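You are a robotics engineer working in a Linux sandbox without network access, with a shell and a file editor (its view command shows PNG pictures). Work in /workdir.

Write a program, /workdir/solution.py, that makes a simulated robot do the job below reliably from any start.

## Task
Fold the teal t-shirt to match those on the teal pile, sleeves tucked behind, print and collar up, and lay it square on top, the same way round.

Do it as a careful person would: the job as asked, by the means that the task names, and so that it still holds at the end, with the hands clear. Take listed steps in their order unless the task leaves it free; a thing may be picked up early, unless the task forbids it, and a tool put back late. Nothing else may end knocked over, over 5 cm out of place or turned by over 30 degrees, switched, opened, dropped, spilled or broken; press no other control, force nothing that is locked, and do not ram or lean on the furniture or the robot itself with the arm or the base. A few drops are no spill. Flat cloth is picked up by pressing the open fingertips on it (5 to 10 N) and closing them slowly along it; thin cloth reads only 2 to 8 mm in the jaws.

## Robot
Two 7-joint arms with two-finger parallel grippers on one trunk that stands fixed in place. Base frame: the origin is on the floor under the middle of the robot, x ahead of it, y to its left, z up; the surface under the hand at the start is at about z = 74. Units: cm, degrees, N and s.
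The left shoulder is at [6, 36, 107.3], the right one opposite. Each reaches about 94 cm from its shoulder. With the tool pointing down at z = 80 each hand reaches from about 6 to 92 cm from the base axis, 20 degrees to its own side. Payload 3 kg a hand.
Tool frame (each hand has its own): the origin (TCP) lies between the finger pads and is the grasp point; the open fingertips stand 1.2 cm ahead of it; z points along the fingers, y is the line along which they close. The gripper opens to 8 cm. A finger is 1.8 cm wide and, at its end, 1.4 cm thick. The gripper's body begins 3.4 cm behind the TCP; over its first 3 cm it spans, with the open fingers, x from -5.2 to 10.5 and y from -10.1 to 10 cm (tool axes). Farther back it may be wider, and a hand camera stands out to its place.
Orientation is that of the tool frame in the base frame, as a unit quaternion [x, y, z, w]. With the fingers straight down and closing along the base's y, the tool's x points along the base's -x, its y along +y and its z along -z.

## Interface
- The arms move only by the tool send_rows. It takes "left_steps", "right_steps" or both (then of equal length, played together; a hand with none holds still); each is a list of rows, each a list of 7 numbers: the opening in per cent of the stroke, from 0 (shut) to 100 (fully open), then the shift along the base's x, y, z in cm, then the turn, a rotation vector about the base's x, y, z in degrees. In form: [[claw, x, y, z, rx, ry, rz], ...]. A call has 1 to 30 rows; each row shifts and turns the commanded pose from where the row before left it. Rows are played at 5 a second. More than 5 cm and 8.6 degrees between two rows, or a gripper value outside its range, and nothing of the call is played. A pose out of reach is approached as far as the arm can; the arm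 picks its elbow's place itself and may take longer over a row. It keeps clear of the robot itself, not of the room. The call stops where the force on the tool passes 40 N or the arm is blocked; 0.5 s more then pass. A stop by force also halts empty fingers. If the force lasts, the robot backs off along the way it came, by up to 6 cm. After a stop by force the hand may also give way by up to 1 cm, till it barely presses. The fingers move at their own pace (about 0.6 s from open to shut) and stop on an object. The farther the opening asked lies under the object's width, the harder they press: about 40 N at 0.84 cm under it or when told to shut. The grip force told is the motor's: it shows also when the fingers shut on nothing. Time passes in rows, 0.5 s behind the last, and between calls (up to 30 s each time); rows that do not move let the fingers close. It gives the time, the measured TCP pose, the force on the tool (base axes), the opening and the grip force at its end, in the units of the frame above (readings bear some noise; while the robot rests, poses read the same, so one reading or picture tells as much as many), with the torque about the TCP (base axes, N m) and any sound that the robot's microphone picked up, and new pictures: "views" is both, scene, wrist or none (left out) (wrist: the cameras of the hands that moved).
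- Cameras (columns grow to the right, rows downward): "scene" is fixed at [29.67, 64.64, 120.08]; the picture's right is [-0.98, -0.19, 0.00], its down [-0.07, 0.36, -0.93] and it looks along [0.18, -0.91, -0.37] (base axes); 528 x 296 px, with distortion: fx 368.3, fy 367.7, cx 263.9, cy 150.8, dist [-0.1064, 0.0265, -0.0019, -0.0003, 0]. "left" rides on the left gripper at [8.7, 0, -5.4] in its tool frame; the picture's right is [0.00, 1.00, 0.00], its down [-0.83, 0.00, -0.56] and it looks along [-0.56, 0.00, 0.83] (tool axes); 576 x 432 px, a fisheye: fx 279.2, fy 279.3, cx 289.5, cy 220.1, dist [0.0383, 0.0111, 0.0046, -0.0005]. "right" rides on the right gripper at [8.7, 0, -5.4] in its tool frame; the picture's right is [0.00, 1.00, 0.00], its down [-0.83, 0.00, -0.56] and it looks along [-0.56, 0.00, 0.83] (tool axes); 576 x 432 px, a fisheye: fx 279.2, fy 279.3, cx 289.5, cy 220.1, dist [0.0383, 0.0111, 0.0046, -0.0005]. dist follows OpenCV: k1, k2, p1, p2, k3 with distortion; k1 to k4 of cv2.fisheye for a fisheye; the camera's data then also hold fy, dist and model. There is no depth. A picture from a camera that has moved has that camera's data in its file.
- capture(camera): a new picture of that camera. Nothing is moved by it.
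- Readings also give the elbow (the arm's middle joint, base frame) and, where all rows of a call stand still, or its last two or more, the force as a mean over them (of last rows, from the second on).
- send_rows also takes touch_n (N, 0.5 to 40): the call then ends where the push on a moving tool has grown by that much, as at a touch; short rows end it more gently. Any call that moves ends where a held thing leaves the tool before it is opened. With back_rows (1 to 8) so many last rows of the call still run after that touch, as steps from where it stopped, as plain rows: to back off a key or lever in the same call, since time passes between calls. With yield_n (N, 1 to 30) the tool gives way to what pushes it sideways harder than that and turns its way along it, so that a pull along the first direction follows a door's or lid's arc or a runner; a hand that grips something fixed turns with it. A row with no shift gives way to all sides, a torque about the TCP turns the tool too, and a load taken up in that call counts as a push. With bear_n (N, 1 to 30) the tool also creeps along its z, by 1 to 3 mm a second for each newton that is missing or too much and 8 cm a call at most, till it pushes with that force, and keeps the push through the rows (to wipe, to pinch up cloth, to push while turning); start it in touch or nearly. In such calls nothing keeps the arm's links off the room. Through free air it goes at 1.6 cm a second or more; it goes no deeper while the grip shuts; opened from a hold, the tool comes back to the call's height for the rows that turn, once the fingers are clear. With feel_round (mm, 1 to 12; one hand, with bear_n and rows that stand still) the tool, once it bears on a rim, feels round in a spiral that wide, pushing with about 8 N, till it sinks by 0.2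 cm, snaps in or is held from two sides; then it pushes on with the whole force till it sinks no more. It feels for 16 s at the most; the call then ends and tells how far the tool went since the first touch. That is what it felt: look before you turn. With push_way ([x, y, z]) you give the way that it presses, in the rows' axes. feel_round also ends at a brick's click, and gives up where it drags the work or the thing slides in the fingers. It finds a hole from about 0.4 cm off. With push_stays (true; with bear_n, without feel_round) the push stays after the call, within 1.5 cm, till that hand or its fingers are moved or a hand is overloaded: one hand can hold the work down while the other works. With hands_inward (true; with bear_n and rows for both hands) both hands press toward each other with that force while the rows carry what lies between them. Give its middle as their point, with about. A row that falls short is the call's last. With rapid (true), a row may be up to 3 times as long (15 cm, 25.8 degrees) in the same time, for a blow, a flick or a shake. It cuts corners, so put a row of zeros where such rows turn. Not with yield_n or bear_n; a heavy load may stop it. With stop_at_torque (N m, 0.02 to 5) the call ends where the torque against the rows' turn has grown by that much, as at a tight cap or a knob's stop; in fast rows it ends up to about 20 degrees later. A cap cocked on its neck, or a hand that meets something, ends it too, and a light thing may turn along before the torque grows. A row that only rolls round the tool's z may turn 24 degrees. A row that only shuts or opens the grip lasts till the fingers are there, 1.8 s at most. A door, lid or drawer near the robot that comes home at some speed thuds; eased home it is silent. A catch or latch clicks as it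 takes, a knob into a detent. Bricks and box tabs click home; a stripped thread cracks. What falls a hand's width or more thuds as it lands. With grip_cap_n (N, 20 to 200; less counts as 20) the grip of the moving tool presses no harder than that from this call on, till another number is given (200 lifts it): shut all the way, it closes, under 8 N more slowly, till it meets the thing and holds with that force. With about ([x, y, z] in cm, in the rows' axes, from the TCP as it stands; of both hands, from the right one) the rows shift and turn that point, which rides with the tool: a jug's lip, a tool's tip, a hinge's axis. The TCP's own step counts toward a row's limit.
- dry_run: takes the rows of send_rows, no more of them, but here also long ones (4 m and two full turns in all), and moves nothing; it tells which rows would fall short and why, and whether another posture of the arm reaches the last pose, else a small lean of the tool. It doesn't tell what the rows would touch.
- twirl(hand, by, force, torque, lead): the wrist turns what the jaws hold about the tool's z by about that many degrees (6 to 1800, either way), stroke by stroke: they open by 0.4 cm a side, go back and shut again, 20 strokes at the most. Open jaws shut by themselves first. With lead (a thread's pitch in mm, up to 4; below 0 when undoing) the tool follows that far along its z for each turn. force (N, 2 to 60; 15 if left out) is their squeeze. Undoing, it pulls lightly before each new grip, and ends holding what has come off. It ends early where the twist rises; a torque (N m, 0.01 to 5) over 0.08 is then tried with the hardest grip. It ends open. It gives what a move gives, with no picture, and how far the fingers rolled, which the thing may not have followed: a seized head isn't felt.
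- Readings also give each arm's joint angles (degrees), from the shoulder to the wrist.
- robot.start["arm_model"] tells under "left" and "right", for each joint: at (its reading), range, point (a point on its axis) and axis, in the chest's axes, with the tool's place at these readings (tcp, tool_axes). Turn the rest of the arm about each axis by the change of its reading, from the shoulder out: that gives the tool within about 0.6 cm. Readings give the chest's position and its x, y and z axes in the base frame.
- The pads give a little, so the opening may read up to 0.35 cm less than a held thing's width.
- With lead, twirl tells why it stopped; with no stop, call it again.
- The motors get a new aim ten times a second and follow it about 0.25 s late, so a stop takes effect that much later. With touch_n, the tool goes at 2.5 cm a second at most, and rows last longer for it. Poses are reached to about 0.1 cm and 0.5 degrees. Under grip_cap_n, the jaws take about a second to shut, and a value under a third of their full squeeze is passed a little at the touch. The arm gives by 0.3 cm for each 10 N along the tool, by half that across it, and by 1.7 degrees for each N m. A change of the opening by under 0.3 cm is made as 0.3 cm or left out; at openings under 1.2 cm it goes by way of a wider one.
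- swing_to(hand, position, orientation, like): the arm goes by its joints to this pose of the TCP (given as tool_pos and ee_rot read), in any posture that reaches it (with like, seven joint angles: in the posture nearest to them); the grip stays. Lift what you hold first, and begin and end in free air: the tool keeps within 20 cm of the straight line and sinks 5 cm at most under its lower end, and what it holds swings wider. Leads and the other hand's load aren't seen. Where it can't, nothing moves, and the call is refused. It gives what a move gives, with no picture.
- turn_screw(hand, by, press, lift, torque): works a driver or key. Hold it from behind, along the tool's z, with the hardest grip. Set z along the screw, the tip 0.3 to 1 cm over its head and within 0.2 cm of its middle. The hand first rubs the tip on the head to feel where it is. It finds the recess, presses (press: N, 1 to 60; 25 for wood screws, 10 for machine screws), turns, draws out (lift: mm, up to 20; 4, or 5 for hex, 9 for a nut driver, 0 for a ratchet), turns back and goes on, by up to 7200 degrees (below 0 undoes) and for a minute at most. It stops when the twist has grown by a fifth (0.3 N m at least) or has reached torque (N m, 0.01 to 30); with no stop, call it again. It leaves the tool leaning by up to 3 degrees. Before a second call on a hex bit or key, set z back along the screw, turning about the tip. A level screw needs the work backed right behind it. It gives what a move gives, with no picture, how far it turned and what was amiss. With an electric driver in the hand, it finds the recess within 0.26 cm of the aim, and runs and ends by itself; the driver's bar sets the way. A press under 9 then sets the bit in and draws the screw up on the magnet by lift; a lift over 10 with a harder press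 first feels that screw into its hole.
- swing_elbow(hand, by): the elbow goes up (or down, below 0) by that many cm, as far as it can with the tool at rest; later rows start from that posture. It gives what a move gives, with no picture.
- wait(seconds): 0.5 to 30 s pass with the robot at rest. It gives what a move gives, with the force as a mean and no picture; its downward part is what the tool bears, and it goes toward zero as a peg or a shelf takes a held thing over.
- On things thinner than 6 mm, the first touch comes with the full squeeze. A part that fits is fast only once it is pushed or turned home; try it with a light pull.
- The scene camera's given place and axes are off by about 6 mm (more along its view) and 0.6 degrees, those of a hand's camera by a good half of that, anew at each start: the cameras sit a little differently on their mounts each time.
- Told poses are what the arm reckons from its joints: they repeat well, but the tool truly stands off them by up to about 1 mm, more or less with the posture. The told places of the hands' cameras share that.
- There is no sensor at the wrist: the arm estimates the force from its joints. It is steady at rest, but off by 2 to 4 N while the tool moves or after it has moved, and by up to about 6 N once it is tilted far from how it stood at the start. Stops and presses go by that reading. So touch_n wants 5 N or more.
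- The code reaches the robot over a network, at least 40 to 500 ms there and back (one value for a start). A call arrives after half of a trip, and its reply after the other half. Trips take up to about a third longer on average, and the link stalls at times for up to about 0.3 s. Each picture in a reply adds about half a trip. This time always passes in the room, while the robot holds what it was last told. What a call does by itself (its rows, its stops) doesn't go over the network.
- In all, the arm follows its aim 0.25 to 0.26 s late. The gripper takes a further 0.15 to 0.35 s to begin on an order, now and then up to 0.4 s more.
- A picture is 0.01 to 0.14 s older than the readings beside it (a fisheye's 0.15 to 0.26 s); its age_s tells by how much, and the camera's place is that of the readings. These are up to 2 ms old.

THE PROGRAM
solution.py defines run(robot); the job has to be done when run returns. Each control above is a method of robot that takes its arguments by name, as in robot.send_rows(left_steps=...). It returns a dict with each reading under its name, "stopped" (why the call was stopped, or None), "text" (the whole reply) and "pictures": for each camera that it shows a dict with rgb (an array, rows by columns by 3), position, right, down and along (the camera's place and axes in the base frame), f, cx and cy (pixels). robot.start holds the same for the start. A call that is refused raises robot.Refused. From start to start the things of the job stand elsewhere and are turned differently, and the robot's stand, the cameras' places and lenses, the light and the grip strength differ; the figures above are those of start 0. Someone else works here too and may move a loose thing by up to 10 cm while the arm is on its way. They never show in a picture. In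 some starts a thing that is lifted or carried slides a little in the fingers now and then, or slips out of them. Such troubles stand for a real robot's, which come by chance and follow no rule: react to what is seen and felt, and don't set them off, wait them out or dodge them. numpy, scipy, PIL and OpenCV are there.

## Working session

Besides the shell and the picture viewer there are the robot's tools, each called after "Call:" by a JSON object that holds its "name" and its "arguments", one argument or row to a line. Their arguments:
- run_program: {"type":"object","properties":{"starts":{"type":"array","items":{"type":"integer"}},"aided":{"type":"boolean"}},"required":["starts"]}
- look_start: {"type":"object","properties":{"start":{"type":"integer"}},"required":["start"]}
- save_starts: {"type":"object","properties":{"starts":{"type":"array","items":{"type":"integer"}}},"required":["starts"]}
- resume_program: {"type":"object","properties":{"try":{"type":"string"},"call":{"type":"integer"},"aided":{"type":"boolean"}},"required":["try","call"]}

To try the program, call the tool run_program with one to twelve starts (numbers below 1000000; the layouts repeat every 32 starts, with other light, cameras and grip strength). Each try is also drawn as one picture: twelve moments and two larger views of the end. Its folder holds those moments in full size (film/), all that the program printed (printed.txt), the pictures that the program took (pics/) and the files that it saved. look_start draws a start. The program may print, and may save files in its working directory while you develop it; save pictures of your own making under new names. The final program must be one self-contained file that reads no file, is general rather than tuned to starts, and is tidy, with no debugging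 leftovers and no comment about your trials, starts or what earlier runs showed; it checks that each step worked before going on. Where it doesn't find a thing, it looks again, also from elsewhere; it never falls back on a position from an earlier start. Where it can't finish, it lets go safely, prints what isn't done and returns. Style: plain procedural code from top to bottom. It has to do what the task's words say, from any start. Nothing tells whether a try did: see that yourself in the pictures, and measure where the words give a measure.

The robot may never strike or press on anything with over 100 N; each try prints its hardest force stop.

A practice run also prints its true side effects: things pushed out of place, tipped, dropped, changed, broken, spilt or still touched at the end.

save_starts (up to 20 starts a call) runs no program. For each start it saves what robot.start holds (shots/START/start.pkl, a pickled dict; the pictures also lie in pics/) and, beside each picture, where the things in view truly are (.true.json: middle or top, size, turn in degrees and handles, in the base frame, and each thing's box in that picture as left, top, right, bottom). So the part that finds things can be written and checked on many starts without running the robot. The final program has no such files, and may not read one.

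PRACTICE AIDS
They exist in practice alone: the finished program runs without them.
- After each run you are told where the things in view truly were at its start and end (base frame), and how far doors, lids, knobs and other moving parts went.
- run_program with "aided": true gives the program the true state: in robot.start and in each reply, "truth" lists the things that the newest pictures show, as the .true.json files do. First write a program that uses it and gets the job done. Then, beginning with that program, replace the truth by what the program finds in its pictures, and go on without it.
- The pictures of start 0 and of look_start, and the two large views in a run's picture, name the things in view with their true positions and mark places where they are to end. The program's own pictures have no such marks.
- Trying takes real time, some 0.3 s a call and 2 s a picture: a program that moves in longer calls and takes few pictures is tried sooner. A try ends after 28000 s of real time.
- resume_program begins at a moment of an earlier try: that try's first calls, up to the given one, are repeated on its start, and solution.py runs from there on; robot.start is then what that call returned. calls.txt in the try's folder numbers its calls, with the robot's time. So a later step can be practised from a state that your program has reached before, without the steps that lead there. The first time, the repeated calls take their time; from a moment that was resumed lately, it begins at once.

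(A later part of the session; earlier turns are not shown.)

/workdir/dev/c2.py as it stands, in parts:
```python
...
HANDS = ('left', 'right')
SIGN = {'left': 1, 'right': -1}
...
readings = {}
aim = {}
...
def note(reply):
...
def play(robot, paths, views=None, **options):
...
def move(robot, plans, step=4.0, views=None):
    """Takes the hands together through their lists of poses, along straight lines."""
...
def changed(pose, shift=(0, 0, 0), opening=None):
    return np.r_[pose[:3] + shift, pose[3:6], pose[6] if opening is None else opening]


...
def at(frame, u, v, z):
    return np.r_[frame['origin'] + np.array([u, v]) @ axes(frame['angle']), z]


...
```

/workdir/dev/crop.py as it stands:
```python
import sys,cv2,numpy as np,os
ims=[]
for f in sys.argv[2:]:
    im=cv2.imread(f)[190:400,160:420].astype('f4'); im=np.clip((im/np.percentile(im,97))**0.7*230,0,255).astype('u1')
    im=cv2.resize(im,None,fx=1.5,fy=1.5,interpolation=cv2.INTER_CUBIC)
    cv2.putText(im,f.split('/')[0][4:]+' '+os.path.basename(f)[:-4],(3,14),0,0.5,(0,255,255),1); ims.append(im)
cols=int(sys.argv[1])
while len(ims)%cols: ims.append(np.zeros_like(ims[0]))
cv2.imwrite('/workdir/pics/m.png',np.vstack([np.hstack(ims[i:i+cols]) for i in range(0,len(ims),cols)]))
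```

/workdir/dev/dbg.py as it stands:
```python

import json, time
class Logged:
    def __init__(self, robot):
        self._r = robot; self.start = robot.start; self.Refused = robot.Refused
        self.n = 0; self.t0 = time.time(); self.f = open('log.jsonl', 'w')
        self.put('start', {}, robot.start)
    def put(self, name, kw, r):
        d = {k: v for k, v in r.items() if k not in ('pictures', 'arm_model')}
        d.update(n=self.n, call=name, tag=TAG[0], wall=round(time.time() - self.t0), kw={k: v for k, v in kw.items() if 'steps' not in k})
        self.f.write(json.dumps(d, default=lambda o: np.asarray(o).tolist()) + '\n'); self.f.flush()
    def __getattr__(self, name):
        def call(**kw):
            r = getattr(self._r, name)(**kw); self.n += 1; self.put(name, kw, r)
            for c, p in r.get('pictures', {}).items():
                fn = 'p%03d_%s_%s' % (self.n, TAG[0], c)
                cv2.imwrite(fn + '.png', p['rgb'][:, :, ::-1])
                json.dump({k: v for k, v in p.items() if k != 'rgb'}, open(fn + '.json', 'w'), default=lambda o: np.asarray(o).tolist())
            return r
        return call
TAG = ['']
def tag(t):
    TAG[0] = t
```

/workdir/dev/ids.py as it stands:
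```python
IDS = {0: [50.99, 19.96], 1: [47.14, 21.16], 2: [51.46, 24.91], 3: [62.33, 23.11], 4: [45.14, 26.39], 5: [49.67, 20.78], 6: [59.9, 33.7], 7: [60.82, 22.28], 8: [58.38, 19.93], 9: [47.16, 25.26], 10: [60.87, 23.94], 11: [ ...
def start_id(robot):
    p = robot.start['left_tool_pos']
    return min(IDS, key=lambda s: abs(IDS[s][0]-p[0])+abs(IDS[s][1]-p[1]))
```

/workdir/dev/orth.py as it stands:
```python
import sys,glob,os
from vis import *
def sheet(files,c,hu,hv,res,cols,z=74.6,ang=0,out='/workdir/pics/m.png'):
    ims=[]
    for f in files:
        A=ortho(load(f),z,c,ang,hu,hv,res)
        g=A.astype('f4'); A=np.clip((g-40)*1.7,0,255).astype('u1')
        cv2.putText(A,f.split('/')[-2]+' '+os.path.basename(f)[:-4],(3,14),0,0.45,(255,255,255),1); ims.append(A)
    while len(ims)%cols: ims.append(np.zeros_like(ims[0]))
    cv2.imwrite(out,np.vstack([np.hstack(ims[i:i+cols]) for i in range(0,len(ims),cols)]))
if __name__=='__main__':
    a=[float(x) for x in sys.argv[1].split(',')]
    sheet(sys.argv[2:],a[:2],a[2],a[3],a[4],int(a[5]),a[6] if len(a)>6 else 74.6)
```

View /workdir/pics/m.png

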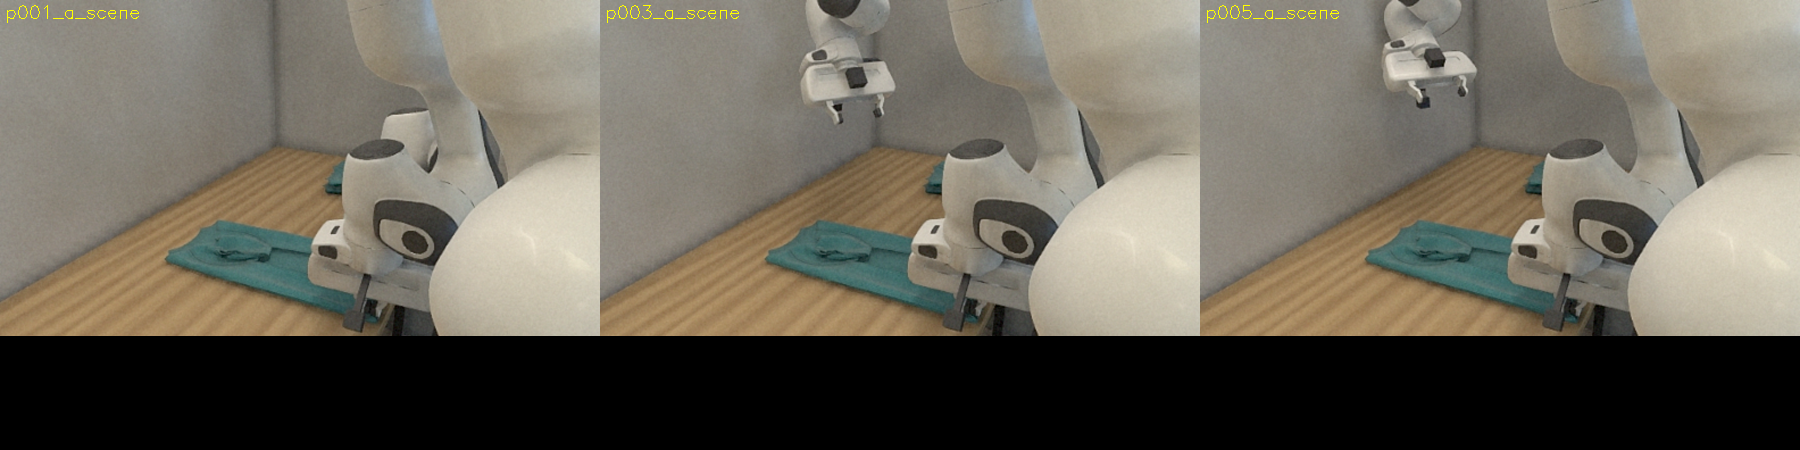

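```bash
cd /workdir/dev; cat > e7.py <<'E'
def run(robot):
    s = start_id(robot)
    robot = Logged(robot)
    note(robot.start)
    T = [t for t in robot.start['truth'] if t['name'].startswith('teal')][0]
    c = np.array(T['own_corners'])[:, :2]; e = c[1] - c[0]
    F = dict(origin=c[:2].mean(0), angle=np.degrees(np.arctan2(-e[0], e[1])))
    V = dict(w=4., f=6, r=0, slide=1, p=0, d=0.5)
    V.update({0: {}, 1: dict(f=10), 2: dict(r=3), 3: dict(w=3.), 4: dict(w=3., f=10), 5: dict(w=5.), 6: dict(slide=0), 7: dict(p=18), 8: dict(p=18, f=10), 9: dict(p=18, f=8, w=5.), 10: dict(d=1.0), 11: dict(p=18, r=3)}[s])
    w = V['w']; res = []
    outs = {'left': [1.5, .7, -.3, -1.5, 1.0], 'right': [-1.5, -.3, .7, 1.5, -1.0]}
    for k, u in enumerate((21, 15, 9, 3, None)):
        tag('t%d' % k)
        P, O = {}, {}
        for h in HANDS:
            sg = SIGN[h]; o = outs[h][k]
            if u:
                P[h] = np.r_[at(F, u, sg * (16.65 + o - w / 2), 74), F['angle'], V['p'], -sg * V['r'], w]; O[h] = at(F, 0, sg, 0) - at(F, 0, 0, 0)
            else:
                P[h] = np.r_[at(F, w / 2 - o, sg * 10, 74), F['angle'] - 90 * sg, -V['p'], sg * V['r'], w]; O[h] = at(F, -1, 0, 0) - at(F, 0, 0, 0)
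        if not u: move(robot, {h: [np.r_[at(F, 12, SIGN[h] * 18, 86), P[h][3:]]] for h in HANDS})
        move(robot, {h: [changed(P[h], [0, 0, 5]), changed(P[h], [0, 0, 1.1])] for h in HANDS})
        n = int(round(w / V['d']))
        paths = {h: [aim[h]] * 5 + [changed(aim[h], -O[h] * V['slide'] * (w / 2 - 0.15) * min(1, i / n), max(0, w * (1 - i / n))) for i in range(1, n + 3)] for h in HANDS}
        play(robot, paths, bear_n=V['f'])
        g0 = {h: (readings[h + '_grip_width'], aim[h][2]) for h in HANDS}
        move(robot, {h: [changed(aim[h], [0, 0, 2.5] - O[h] * 0.7)] for h in HANDS}, step=1.5, views='wrist')
        res += ['%s%+.1f:%.2f/%.2f' % (h[0], outs[h][k], g0[h][0], readings[h + '_grip_width']) for h in HANDS]
        move(robot, {h: [changed(aim[h], [0, 0, -1.8] + O[h] * 0.7), changed(aim[h], [0, 0, -1.8] + O[h] * 0.7, 1.5), changed(aim[h], [0, 0, -1.8] + O[h] * 1, 1.5), changed(aim[h], [0, 0, -1.8] + O[h] * 5, 1.5), changed(aim[h], [0, 0, 3] + O[h] * 5, w)] for h in HANDS}, step=2)
    print(V); print(' '.join(res))
    tag('end')
    move(robot, {'left': [np.r_[46, 14, 118, 0, 15, 0, 8]], 'right': [np.r_[48, -30, 115, 0, 10, 0, 8]]}, views='wrist')
E
cat c2.py dbg.py ids.py e7.py > ../solution.py
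```

```text
(no output)
```

Call:
{"name": "run_program", "arguments": {
  "starts": [0,1,2,3,4,5,6,7,8,9,10,11],
  "aided": true
}}

```text
start 0: the program ran to its end; ended at 61 s after 22 calls; force stops 0; side effects: none; picture: runs/009_start0/film.png
truly, at the start (base frame, cm): teal band t-shirt middle [52.3, 1.8, 74.2], its own corners (two of the hem, then the upper outer ends) [[31.8, -18.1, 74.2], [27.0, 14.9, 74.2], [60.0, 28.5, 74.3], [67.4, -21.5, 74.3]], the middle of its top edge [72.4, 4.8, 74.2], 100% lying open; folded teal t-shirt middle [47.7, -47.4, 77.1], turned -72.0 degrees; cleaning caddy middle [45.5, 44.0, 75.3], turned -90.0 degrees; folded teal t-shirt middle [48.6, -46.3, 75.0], turned -74.0 degrees
truly, at the end (base frame, cm): teal band t-shirt middle [49.1, -5.3, 74.4], its own corners (two of the hem, then the upper outer ends) [[32.7, -25.7, 74.2], [23.0, -0.7, 75.3], [51.4, 21.4, 74.4], [65.6, -23.0, 74.1]], the middle of its top edge [68.2, 1.3, 74.2], 92% lying open; folded teal t-shirt middle [47.7, -47.4, 77.1], turned -72.0 degrees; folded teal t-shirt middle [48.6, -46.3, 75.0], turned -74.0 degrees
{'w': 4.0, 'f': 6, 'r': 0, 'slide': 1, 'p': 0, 'd': 0.5}
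l+1.5:0.00/0.00 r-1.5:0.49/0.48 l+0.7:0.00/0.00 r-0.3:0.30/0.30 l-0.3:0.00/0.00 r+0.7:0.31/0.31 l-1.5:0.00/0.00 r+1.5:0.48/0.46 l+1.0:0.00/0.00 r-1.0:0.34/0.34

start 1: the program crashed; ended at 36 s after 14 calls; force stops 1, the hardest at 40 N; side effects: band tee is still touched; picture: runs/009_start1/film.png
truly, at the start (base frame, cm): teal band t-shirt middle [57.4, 4.4, 74.2], its own corners (two of the hem, then the upper outer ends) [[32.5, -9.5, 74.2], [36.3, 23.6, 74.2], [71.7, 28.2, 74.3], [66.0, -21.9, 74.3]], the middle of its top edge [77.6, 2.2, 74.2], 100% lying open; folded teal t-shirt middle [50.7, -40.5, 77.1], turned -65.0 degrees; folded teal t-shirt middle [51.4, -39.9, 75.0], turned -67.0 degrees; cleaning caddy middle [45.5, 49.0, 75.3], turned -90.0 degrees
truly, at the end (base frame, cm): teal band t-shirt middle [55.4, -0.3, 74.4], its own corners (two of the hem, then the upper outer ends) [[33.9, -15.1, 74.2], [32.6, 13.2, 75.3], [65.7, 24.3, 74.2], [64.0, -21.9, 74.1]], the middle of its top edge [75.7, 0.0, 74.2], 92% lying open; cleaning caddy middle [45.5, 49.0, 75.3], turned -90.0 degrees; folded teal t-shirt middle [51.4, -39.9, 75.0], turned -67.0 degrees; folded teal t-shirt middle [50.7, -40.5, 77.1], turned -65.0 degrees
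Traceback (most recent call last):
  File "solution.py", line 208, in run
    play(robot, paths, bear_n=V['f'])
    ~~~~^^^^^^^^^^^^^^^^^^^^^^^^^^^^^
  File "solution.py", line 56, in play
    raise Trouble(reply['stopped'])
<run_path>.Trouble: stopped in row 8 (left hand): the force on the tool passed its limit at 40 N (the readings are from after the stop); the commanded pose is now the measured one

start 2: the program ran to its end; ended at 57 s after 22 calls; force stops 0; side effects: none; picture: runs/009_start2/film.png
truly, at the start (base frame, cm): teal band t-shirt middle [54.9, 1.9, 74.2], its own corners (two of the hem, then the upper outer ends) [[29.5, -11.0, 74.2], [34.6, 21.9, 74.2], [70.1, 25.1, 74.3], [62.4, -24.8, 74.3]], the middle of its top edge [74.9, -1.2, 74.2], 100% lying open; folded teal t-shirt middle [44.0, -42.3, 77.1], turned -97.0 degrees; cleaning caddy middle [45.6, 49.0, 75.3], turned -90.0 degrees; folded teal t-shirt middle [45.0, -42.6, 75.0], turned -99.0 degrees
truly, at the end (base frame, cm): teal band t-shirt middle [51.9, -1.8, 74.4], its own corners (two of the hem, then the upper outer ends) [[29.0, -12.7, 74.2], [31.5, 13.9, 74.5], [64.2, 21.8, 74.6], [60.2, -24.7, 74.2]], the middle of its top edge [72.0, -3.5, 74.2], 93% lying open; folded teal t-shirt middle [44.0, -42.3, 77.1], turned -97.0 degrees; folded teal t-shirt middle [45.0, -42.6, 75.0], turned -99.0 degrees
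{'w': 4.0, 'f': 6, 'r': 3, 'slide': 1, 'p': 0, 'd': 0.5}
l+1.5:0.50/0.50 r-1.5:0.59/0.53 l+0.7:0.00/0.00 r-0.3:0.42/0.42 l-0.3:0.00/0.00 r+0.7:0.22/0.22 l-1.5:0.00/0.00 r+1.5:0.39/0.39 l+1.0:0.31/0.31 r-1.0:0.50/0.31

start 3: the program ran to its end; ended at 54 s after 22 calls; force stops 0; side effects: none; picture: runs/009_start3/film.png
truly, at the start (base frame, cm): teal band t-shirt middle [53.7, 6.5, 74.2], its own corners (two of the hem, then the upper outer ends) [[35.5, -15.5, 74.2], [27.1, 16.7, 74.2], [58.4, 33.8, 74.3], [71.2, -15.0, 74.3]], the middle of its top edge [73.3, 11.6, 74.2], 100% lying open; folded teal t-shirt middle [43.5, -38.2, 77.1], turned -103.0 degrees; folded teal t-shirt middle [44.4, -38.2, 75.0], turned -105.0 degrees; cleaning caddy middle [45.5, 49.0, 75.3], turned -90.0 degrees
truly, at the end (base frame, cm): teal band t-shirt middle [53.1, 3.2, 74.3], its own corners (two of the hem, then the upper outer ends) [[37.7, -18.0, 74.2], [26.4, 7.9, 74.9], [54.3, 30.4, 74.3], [68.8, -14.9, 74.1]], the middle of its top edge [72.2, 10.7, 74.2], 97% lying open; folded teal t-shirt middle [43.5, -38.2, 77.1], turned -103.0 degrees; folded teal t-shirt middle [44.4, -38.2, 75.0], turned -105.0 degrees
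{'w': 3.0, 'f': 6, 'r': 0, 'slide': 1, 'p': 0, 'd': 0.5}
l+1.5:0.00/0.00 r-1.5:0.22/0.20 l+0.7:0.00/0.00 r-0.3:0.42/0.42 l-0.3:0.00/0.00 r+0.7:0.37/0.37 l-1.5:0.00/0.00 r+1.5:0.40/0.37 l+1.0:0.00/0.00 r-1.0:0.40/0.40

start 4: the program ran to its end; ended at 63 s after 22 calls; force stops 0; side effects: none; picture: runs/009_start4/film.png
truly, at the start (base frame, cm): teal band t-shirt middle [59.2, 11.0, 74.2], its own corners (two of the hem, then the upper outer ends) [[32.1, 2.1, 74.2], [42.1, 33.9, 74.2], [77.7, 31.7, 74.3], [62.6, -16.5, 74.3]], the middle of its top edge [78.5, 5.0, 74.2], 100% lying open; folded teal t-shirt middle [51.9, -34.7, 77.1], turned -106.0 degrees; folded teal t-shirt middle [52.9, -34.6, 75.0], turned -109.0 degrees; cleaning caddy middle [50.5, 54.0, 75.3], turned -90.0 degrees
truly, at the end (base frame, cm): teal band t-shirt middle [56.3, 8.5, 74.3], its own corners (two of the hem, then the upper outer ends) [[31.1, -1.9, 74.2], [37.3, 27.2, 74.5], [72.2, 30.5, 74.5], [61.2, -17.2, 74.1]], the middle of its top edge [76.1, 4.3, 74.2], 100% lying open; folded teal t-shirt middle [51.9, -34.7, 77.1], turned -106.0 degrees; folded teal t-shirt middle [52.9, -34.6, 75.0], turned -109.0 degrees
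{'w': 3.0, 'f': 10, 'r': 0, 'slide': 1, 'p': 0, 'd': 0.5}
l+1.5:0.03/0.05 r-1.5:0.38/0.35 l+0.7:0.00/0.00 r-0.3:0.40/0.38 l-0.3:0.00/0.00 r+0.7:0.28/0.25 l-1.5:0.00/0.00 r+1.5:0.30/0.28 l+1.0:0.35/0.35 r-1.0:0.25/0.23

start 5: the program crashed; ended at 42 s after 14 calls; force stops 1, the hardest at 40 N; side effects: band tee is still touched; picture: runs/009_start5/film.png
truly, at the start (base frame, cm): teal band t-shirt middle [55.9, 3.4, 74.2], its own corners (two of the hem, then the upper outer ends) [[37.6, -18.6, 74.2], [29.3, 13.7, 74.2], [60.7, 30.7, 74.3], [73.3, -18.2, 74.3]], the middle of its top edge [75.5, 8.4, 74.2], 100% lying open; folded teal t-shirt middle [40.5, -34.1, 77.1], turned -92.0 degrees; folded teal t-shirt middle [41.5, -34.0, 75.0], turned -95.0 degrees; cleaning caddy middle [45.6, 49.0, 75.3], turned -90.0 degrees
truly, at the end (base frame, cm): teal band t-shirt middle [55.5, -0.7, 74.4], its own corners (two of the hem, then the upper outer ends) [[38.9, -17.0, 74.1], [29.7, 3.4, 74.5], [56.2, 25.1, 74.8], [69.7, -17.7, 74.1]], the middle of its top edge [74.7, 6.1, 74.2], 88% lying open; folded teal t-shirt middle [41.5, -34.0, 75.0], turned -95.0 degrees; folded teal t-shirt middle [40.5, -34.1, 77.1], turned -92.0 degrees; cleaning caddy middle [45.6, 49.0, 75.3], turned -90.0 degrees
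Traceback (most recent call last):
  File "solution.py", line 208, in run
    play(robot, paths, bear_n=V['f'])
    ~~~~^^^^^^^^^^^^^^^^^^^^^^^^^^^^^
  File "solution.py", line 56, in play
    raise Trouble(reply['stopped'])
<run_path>.Trouble: stopped in row 16 (left hand): the force on the tool passed its limit at 40 N (the readings are from after the stop); the commanded pose is now the measured one

start 6: the program crashed; ended at 27 s after 6 calls; force stops 1, the hardest at 40 N; side effects: band tee is still touched; picture: runs/009_start6/film.png
truly, at the start (base frame, cm): teal band t-shirt middle [48.8, 5.6, 74.2], its own corners (two of the hem, then the upper outer ends) [[25.1, -10.3, 74.2], [26.2, 23.0, 74.2], [61.1, 30.5, 74.3], [59.5, -20.0, 74.3]], the middle of its top edge [69.1, 5.0, 74.2], 100% lying open; folded teal t-shirt middle [52.2, -35.4, 77.1], turned -84.0 degrees; folded teal t-shirt middle [53.4, -34.6, 75.0], turned -87.0 degrees; cleaning caddy middle [45.5, 54.0, 75.3], turned -90.0 degrees
truly, at the end (base frame, cm): teal band t-shirt middle [48.3, 1.9, 74.3], its own corners (two of the hem, then the upper outer ends) [[26.3, -14.7, 74.2], [27.0, 18.4, 74.2], [58.8, 26.6, 74.2], [58.3, -21.2, 74.1]], the middle of its top edge [68.3, 1.6, 74.2], 96% lying open; folded teal t-shirt middle [53.4, -34.6, 75.0], turned -87.0 degrees; folded teal t-shirt middle [52.2, -35.4, 77.1], turned -84.0 degrees; cleaning caddy middle [45.5, 54.0, 75.3], turned -90.0 degrees
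Traceback (most recent call last):
  File "solution.py", line 208, in run
    play(robot, paths, bear_n=V['f'])
    ~~~~^^^^^^^^^^^^^^^^^^^^^^^^^^^^^
  File "solution.py", line 56, in play
    raise Trouble(reply['stopped'])
<run_path>.Trouble: stopped in row 11 (left hand): the force on the tool passed its limit at 40 N (the readings are from after the stop); the commanded pose is now the measured one

start 7: the program crashed; ended at 54 s after 19 calls; force stops 1, the hardest at 40 N; side effects: band tee is still touched; picture: runs/009_start7/film.png
truly, at the start (base frame, cm): teal band t-shirt middle [55.0, 4.9, 74.2], its own corners (two of the hem, then the upper outer ends) [[29.7, -8.2, 74.2], [34.5, 24.7, 74.2], [70.0, 28.3, 74.3], [62.7, -21.7, 74.3]], the middle of its top edge [75.1, 2.0, 74.2], 100% lying open; folded teal t-shirt middle [43.4, -36.1, 77.1], turned -99.0 degrees; folded teal t-shirt middle [44.4, -36.4, 75.0], turned -101.0 degrees; cleaning caddy middle [45.5, 49.0, 75.3], turned -90.0 degrees
truly, at the end (base frame, cm): teal band t-shirt middle [52.8, 2.3, 74.4], its own corners (two of the hem, then the upper outer ends) [[30.8, -13.1, 74.2], [31.7, 16.8, 75.1], [64.0, 26.8, 74.3], [60.4, -20.4, 74.2]], the middle of its top edge [73.2, 1.8, 74.2], 95% lying open; cleaning caddy middle [45.5, 49.0, 75.3], turned -90.0 degrees
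Traceback (most recent call last):
  File "solution.py", line 208, in run
    play(robot, paths, bear_n=V['f'])
    ~~~~^^^^^^^^^^^^^^^^^^^^^^^^^^^^^
  File "solution.py", line 56, in play
    raise Trouble(reply['stopped'])
<run_path>.Trouble: stopped in row 9 (left hand): the force on the tool passed its limit at 40 N (the readings are from after the stop); the commanded pose is now the measured one

start 8: the program crashed; ended at 53 s after 19 calls; force stops 1, the hardest at 40 N; side effects: band tee is still touched; picture: runs/009_start8/film.png
truly, at the start (base frame, cm): teal band t-shirt middle [54.3, 1.5, 74.2], its own corners (two of the hem, then the upper outer ends) [[28.6, -10.9, 74.2], [34.4, 21.9, 74.2], [70.0, 24.4, 74.3], [61.2, -25.4, 74.3]], the middle of its top edge [74.3, -2.0, 74.2], 100% lying open; folded teal t-shirt middle [42.8, -37.0, 77.1], turned -114.0 degrees; folded teal t-shirt middle [43.7, -36.6, 75.0], turned -117.0 degrees; cleaning caddy middle [45.6, 49.0, 75.3], turned -90.0 degrees
truly, at the end (base frame, cm): teal band t-shirt middle [52.7, -1.4, 74.4], its own corners (two of the hem, then the upper outer ends) [[28.9, -13.8, 74.2], [34.5, 15.2, 74.1], [66.0, 22.1, 74.2], [59.2, -24.9, 74.1]], the middle of its top edge [72.8, -3.7, 74.2], 94% lying open; cleaning caddy middle [45.6, 49.0, 75.3], turned -90.0 degrees
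Traceback (most recent call last):
  File "solution.py", line 208, in run
    play(robot, paths, bear_n=V['f'])
    ~~~~^^^^^^^^^^^^^^^^^^^^^^^^^^^^^
  File "solution.py", line 56, in play
    raise Trouble(reply['stopped'])
<run_path>.Trouble: stopped in row 13 (left hand): the force on the tool passed its limit at 40 N (the readings are from after the stop); the commanded pose is now the measured one

start 9: the program crashed; ended at 33 s after 14 calls; force stops 1, the hardest at 40 N; side effects: band tee is still touched; picture: runs/009_start9/film.png
truly, at the start (base frame, cm): teal band t-shirt middle [50.8, -2.1, 74.2], its own corners (two of the hem, then the upper outer ends) [[27.4, -18.3, 74.2], [28.0, 15.0, 74.2], [62.7, 22.9, 74.3], [61.8, -27.5, 74.2]], the middle of its top edge [71.1, -2.5, 74.2], 100% lying open; cleaning caddy middle [45.5, 49.0, 75.3], turned -90.0 degrees; folded teal t-shirt middle [39.2, -33.1, 77.1], turned -83.0 degrees; folded teal t-shirt middle [40.4, -32.2, 75.0], turned -86.0 degrees
truly, at the end (base frame, cm): teal band t-shirt middle [49.1, -6.3, 74.4], its own corners (two of the hem, then the upper outer ends) [[29.2, -22.3, 74.2], [25.9, 6.2, 75.3], [57.4, 18.7, 74.6], [58.5, -26.2, 74.1]], the middle of its top edge [69.4, -4.9, 74.2], 89% lying open; folded teal t-shirt middle [40.4, -32.2, 75.0], turned -86.0 degrees; folded teal t-shirt middle [39.2, -33.1, 77.1], turned -83.0 degrees; cleaning caddy middle [45.5, 49.0, 75.3], turned -90.0 degrees
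Traceback (most recent call last):
  File "solution.py", line 208, in run
    play(robot, paths, bear_n=V['f'])
    ~~~~^^^^^^^^^^^^^^^^^^^^^^^^^^^^^
  File "solution.py", line 56, in play
    raise Trouble(reply['stopped'])
<run_path>.Trouble: stopped in row 7 (left hand): the force on the tool passed its limit at 40 N (the readings are from after the stop); the commanded pose is now the measured one

start 10: the program ran to its end; ended at 55 s after 22 calls; force stops 0; side effects: none; picture: runs/009_start10/film.png
truly, at the start (base frame, cm): teal band t-shirt middle [53.9, 6.6, 74.2], its own corners (two of the hem, then the upper outer ends) [[27.7, -4.8, 74.2], [34.8, 27.8, 74.2], [70.5, 28.8, 74.3], [59.7, -20.5, 74.3]], the middle of its top edge [73.7, 2.3, 74.2], 100% lying open; folded teal t-shirt middle [38.8, -37.0, 77.1], turned -86.0 degrees; folded teal t-shirt middle [40.0, -36.3, 75.0], turned -89.0 degrees; cleaning caddy middle [45.5, 49.0, 75.3], turned -90.0 degrees
truly, at the end (base frame, cm): teal band t-shirt middle [49.5, 3.3, 74.4], its own corners (two of the hem, then the upper outer ends) [[26.8, -5.6, 74.2], [28.4, 19.1, 74.7], [62.2, 26.9, 74.7], [57.3, -20.7, 74.1]], the middle of its top edge [69.6, 1.5, 74.2], 93% lying open; folded teal t-shirt middle [38.8, -37.0, 77.1], turned -86.0 degrees; folded teal t-shirt middle [40.0, -36.3, 75.0], turned -89.0 degrees
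{'w': 4.0, 'f': 6, 'r': 0, 'slide': 1, 'p': 0, 'd': 1.0}
l+1.5:0.35/0.35 r-1.5:0.36/0.34 l+0.7:0.27/0.27 r-0.3:0.41/0.39 l-0.3:0.20/0.20 r+0.7:0.39/0.39 l-1.5:0.00/0.00 r+1.5:0.59/0.55 l+1.0:0.00/0.00 r-1.0:0.42/0.42

start 11: the program ran to its end; ended at 63 s after 22 calls; force stops 0; side effects: none; picture: runs/009_start11/film.png
truly, at the start (base frame, cm): teal band t-shirt middle [52.3, 6.1, 74.2], its own corners (two of the hem, then the upper outer ends) [[30.0, -11.7, 74.2], [28.4, 21.6, 74.2], [62.6, 31.8, 74.3], [65.0, -18.6, 74.3]], the middle of its top edge [72.6, 7.0, 74.2], 100% lying open; folded teal t-shirt middle [43.8, -38.0, 77.1], turned -82.0 degrees; folded teal t-shirt middle [44.9, -37.0, 75.0], turned -85.0 degrees; cleaning caddy middle [45.5, 49.0, 75.3], turned -90.0 degrees
truly, at the end (base frame, cm): teal band t-shirt middle [49.2, 1.0, 74.4], its own corners (two of the hem, then the upper outer ends) [[29.1, -13.3, 74.2], [25.2, 11.4, 74.9], [56.1, 26.6, 74.6], [63.3, -19.4, 74.2]], the middle of its top edge [69.0, 3.7, 74.2], 91% lying open; folded teal t-shirt middle [43.8, -38.0, 77.1], turned -82.0 degrees; folded teal t-shirt middle [44.9, -37.0, 75.0], turned -85.0 degrees
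{'w': 4.0, 'f': 6, 'r': 3, 'slide': 1, 'p': 18, 'd': 0.5}
l+1.5:0.32/0.30 r-1.5:0.49/0.46 l+0.7:0.00/0.00 r-0.3:0.46/0.43 l-0.3:0.00/0.00 r+0.7:0.46/0.43 l-1.5:0.00/0.00 r+1.5:0.43/0.43 l+1.0:0.00/0.00 r-1.0:0.30/0.30
```

```bash
cd /workdir/runs; python3 - <<'E'
import json
for s in (0,1,2,3,6,10):
    L=[json.loads(l) for l in open(f'009_start{s}/log.jsonl')]
    for a,d in zip(L,L[1:]):
        if 'bear_n' in d['kw']:
            print(s,d['tag'],'dt %.1f'%(d['time_s']-a['time_s']),*[(h[0],a[h+'_tool_pos'][2],a[h+'_wrist_force'][2],'->',d[h+'_tool_pos'][2],d[h+'_wrist_force'],d[h+'_grip_width']) for h in('left','right')])
L=[json.loads(l) for l in open(f'009_start0/log.jsonl')]
print(L[2]['text'])
E
```

```text
0 t0 dt 3.7 ('l', 76.23, 1.7, '->', 75.43, [2.0, 2.8, 6.6], 0.0) ('r', 76.25, -1.1, '->', 75.47, [2.7, -4.2, 6.0], 0.49)
0 t1 dt 3.7 ('l', 76.36, 2.3, '->', 75.49, [-1.1, -0.5, 3.5], 0.0) ('r', 76.3, -2.2, '->', 75.49, [1.9, -3.2, 3.9], 0.3)
0 t2 dt 3.7 ('l', 76.36, 2.4, '->', 75.24, [0.6, -0.2, 1.9], 0.0) ('r', 76.36, -2.4, '->', 75.46, [2.1, -3.0, 8.0], 0.31)
0 t3 dt 3.7 ('l', 76.39, 3.1, '->', 75.32, [0.0, -1.0, 1.7], 0.0) ('r', 76.39, 0.0, '->', 75.68, [2.3, -4.7, 5.2], 0.48)
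0 t4 dt 3.7 ('l', 76.34, 1.4, '->', 75.21, [-0.9, -0.6, 2.8], 0.0) ('r', 76.26, 0.3, '->', 75.5, [-1.2, -1.3, 3.0], 0.34)
1 t0 dt 3.6 ('l', 76.33, -0.5, '->', 75.46, [-0.2, 3.7, 10.6], 0.26) ('r', 76.3, 2.2, '->', 75.42, [-2.0, -3.9, 10.3], 0.39)
1 t1 dt 3.6 ('l', 76.34, -1.0, '->', 75.43, [0.3, 2.2, 8.4], 0.0) ('r', 76.26, 0.8, '->', 75.44, [1.2, -3.5, 10.0], 0.31)
1 t2 dt 3.6 ('l', 76.32, -2.0, '->', 75.37, [1.7, 3.1, 6.4], 0.0) ('r', 76.36, -0.2, '->', 75.45, [-1.3, -6.4, 17.9], 0.34)
1 t3 dt 2.0 ('l', 76.27, -0.6, '->', 75.23, [0.5, 0.2, -0.5], 2.89) ('r', 76.31, 2.0, '->', 75.6, [1.1, -0.2, 4.2], 2.05)
2 t0 dt 3.6 ('l', 76.27, -0.2, '->', 75.42, [-0.5, 1.1, 5.3], 0.5) ('r', 76.33, -1.0, '->', 75.52, [-1.2, -3.3, 6.2], 0.59)
2 t1 dt 3.6 ('l', 76.36, -0.2, '->', 75.43, [0.4, 1.4, 6.6], 0.0) ('r', 76.27, -1.2, '->', 75.52, [-0.4, -1.7, 6.3], 0.42)
2 t2 dt 3.6 ('l', 76.27, -1.2, '->', 75.31, [-0.2, 0.7, 8.1], 0.0) ('r', 76.34, 0.4, '->', 75.59, [0.0, -1.5, 4.9], 0.22)
2 t3 dt 3.6 ('l', 76.24, -0.2, '->', 75.4, [-0.4, 1.2, 5.7], 0.0) ('r', 76.32, -0.1, '->', 75.59, [-0.5, -1.6, 3.6], 0.39)
2 t4 dt 3.6 ('l', 76.27, 0.3, '->', 75.46, [-1.9, -0.6, 4.5], 0.31) ('r', 76.22, -0.1, '->', 75.55, [-3.4, 0.2, 8.7], 0.5)
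3 t0 dt 3.3 ('l', 76.23, 1.9, '->', 75.46, [-2.3, 1.0, 7.3], 0.0) ('r', 76.25, -0.3, '->', 75.49, [1.1, -1.6, 6.1], 0.22)
3 t1 dt 3.4 ('l', 76.36, 1.2, '->', 75.46, [-0.8, 0.2, 7.0], 0.0) ('r', 76.31, 2.0, '->', 75.45, [-0.2, -2.2, 4.9], 0.42)
3 t2 dt 3.3 ('l', 76.36, 0.0, '->', 75.45, [-0.7, 0.4, 6.6], 0.0) ('r', 76.33, -0.2, '->', 75.47, [-0.2, -2.4, 6.0], 0.37)
3 t3 dt 3.3 ('l', 76.31, 1.5, '->', 75.45, [0.1, 0.3, 6.1], 0.0) ('r', 76.31, -0.2, '->', 75.5, [-0.4, -3.2, 6.5], 0.4)
3 t4 dt 3.3 ('l', 76.27, 1.8, '->', 75.41, [-1.5, 2.1, 5.3], 0.0) ('r', 76.26, 0.5, '->', 75.47, [-2.3, -3.5, 7.1], 0.4)
6 t0 dt 11.8 ('l', 76.25, 1.7, '->', 75.48, [0.0, -1.6, 6.1], 0.0) ('r', 76.3, 0.7, '->', 75.47, [-0.8, 1.2, 7.0], 0.35)
6 t1 dt 5.4 ('l', 76.35, 1.0, '->', 75.27, [0.2, 0.9, 0.8], 0.98) ('r', 76.33, 0.5, '->', 75.52, [1.0, -1.0, 2.6], 0.9)
10 t0 dt 2.8 ('l', 76.25, 0.9, '->', 75.48, [-1.6, -0.4, 6.1], 0.35) ('r', 76.32, 0.3, '->', 75.48, [-0.7, -1.6, 5.8], 0.36)
10 t1 dt 2.9 ('l', 76.29, 0.6, '->', 75.46, [-0.9, 1.8, 5.3], 0.27) ('r', 76.37, 2.5, '->', 75.47, [-0.1, -2.7, 6.4], 0.41)
10 t2 dt 2.8 ('l', 76.29, 1.6, '->', 75.77, [-0.3, 1.0, 3.9], 0.2) ('r', 76.28, 0.3, '->', 75.52, [2.9, -1.7, 3.7], 0.39)
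10 t3 dt 2.8 ('l', 76.36, 0.6, '->', 75.54, [-0.4, 0.6, 1.9], 0.0) ('r', 76.36, 1.1, '->', 75.47, [0.5, -0.3, 6.2], 0.59)
10 t4 dt 3.4 ('l', 76.24, 2.0, '->', 75.49, [-1.0, 0.9, 1.1], 0.0) ('r', 76.28, 2.0, '->', 75.47, [2.2, 2.0, 6.3], 0.42)
time_s: 6.3
left_tool_pos: [48.15, 15.59, 75.43]
left_ee_rot: [-0.072, 0.997, -0.002, 0.002]
left_wrist_force: [2.0, 2.8, 6.6]
left_mean force: [1.92, 2.77, 6.71]
left_wrist_torque: [-0.1, 0.25, 0.17]
left_grip_width: 0.0
left_grip_force: 31.1
left_joint angles: [21.0, 26.9, 3.5, 140.7, -7.1, 12.3, 39.3]
left_elbow: [25.99, 27.8, 131.81]
right_tool_pos: [51.95, -9.82, 75.47]
right_ee_rot: [-0.071, 0.997, 0.001, 0.0]
right_wrist_force: [2.7, -4.2, 6.0]
right_mean force: [2.68, -4.16, 6.11]
right_wrist_torque: [0.17, 0.25, -0.01]
right_grip_width: 0.49
right_grip_force: 8.9
right_joint angles: [20.0, 32.4, 8.0, 128.7, -12.6, 19.6, 30.6]
right_elbow: [28.0, -26.8, 129.61]
left joints allow a turn about the tool's z of: [290.0, -130.0]
right joints allow a turn about the tool's z of: [140.0, -270.0]
chest position: [-0.02, -0.0, 107.29]
chest axes: [[1.0, 0.0, 0.0002], [0.0, 1.0, 0.0], [-0.0002, 0.0, 1.0]]
```

```bash
cd /workdir/runs; python3 ../dev/crop.py 4 009_start{0,3,10,11}/p003_t0_right.png 009_start{0,3,10,11}/p003_t0_left.png 009_start{0,3,10,11}/p007_t1_right.png; cp ../pics/m.png ../pics/m1.png; python3 ../dev/orth.py 50,2,30,30,0.13,4 009_start{0,3,10,11}/p*end_left.png
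```

```text
(no output)
```

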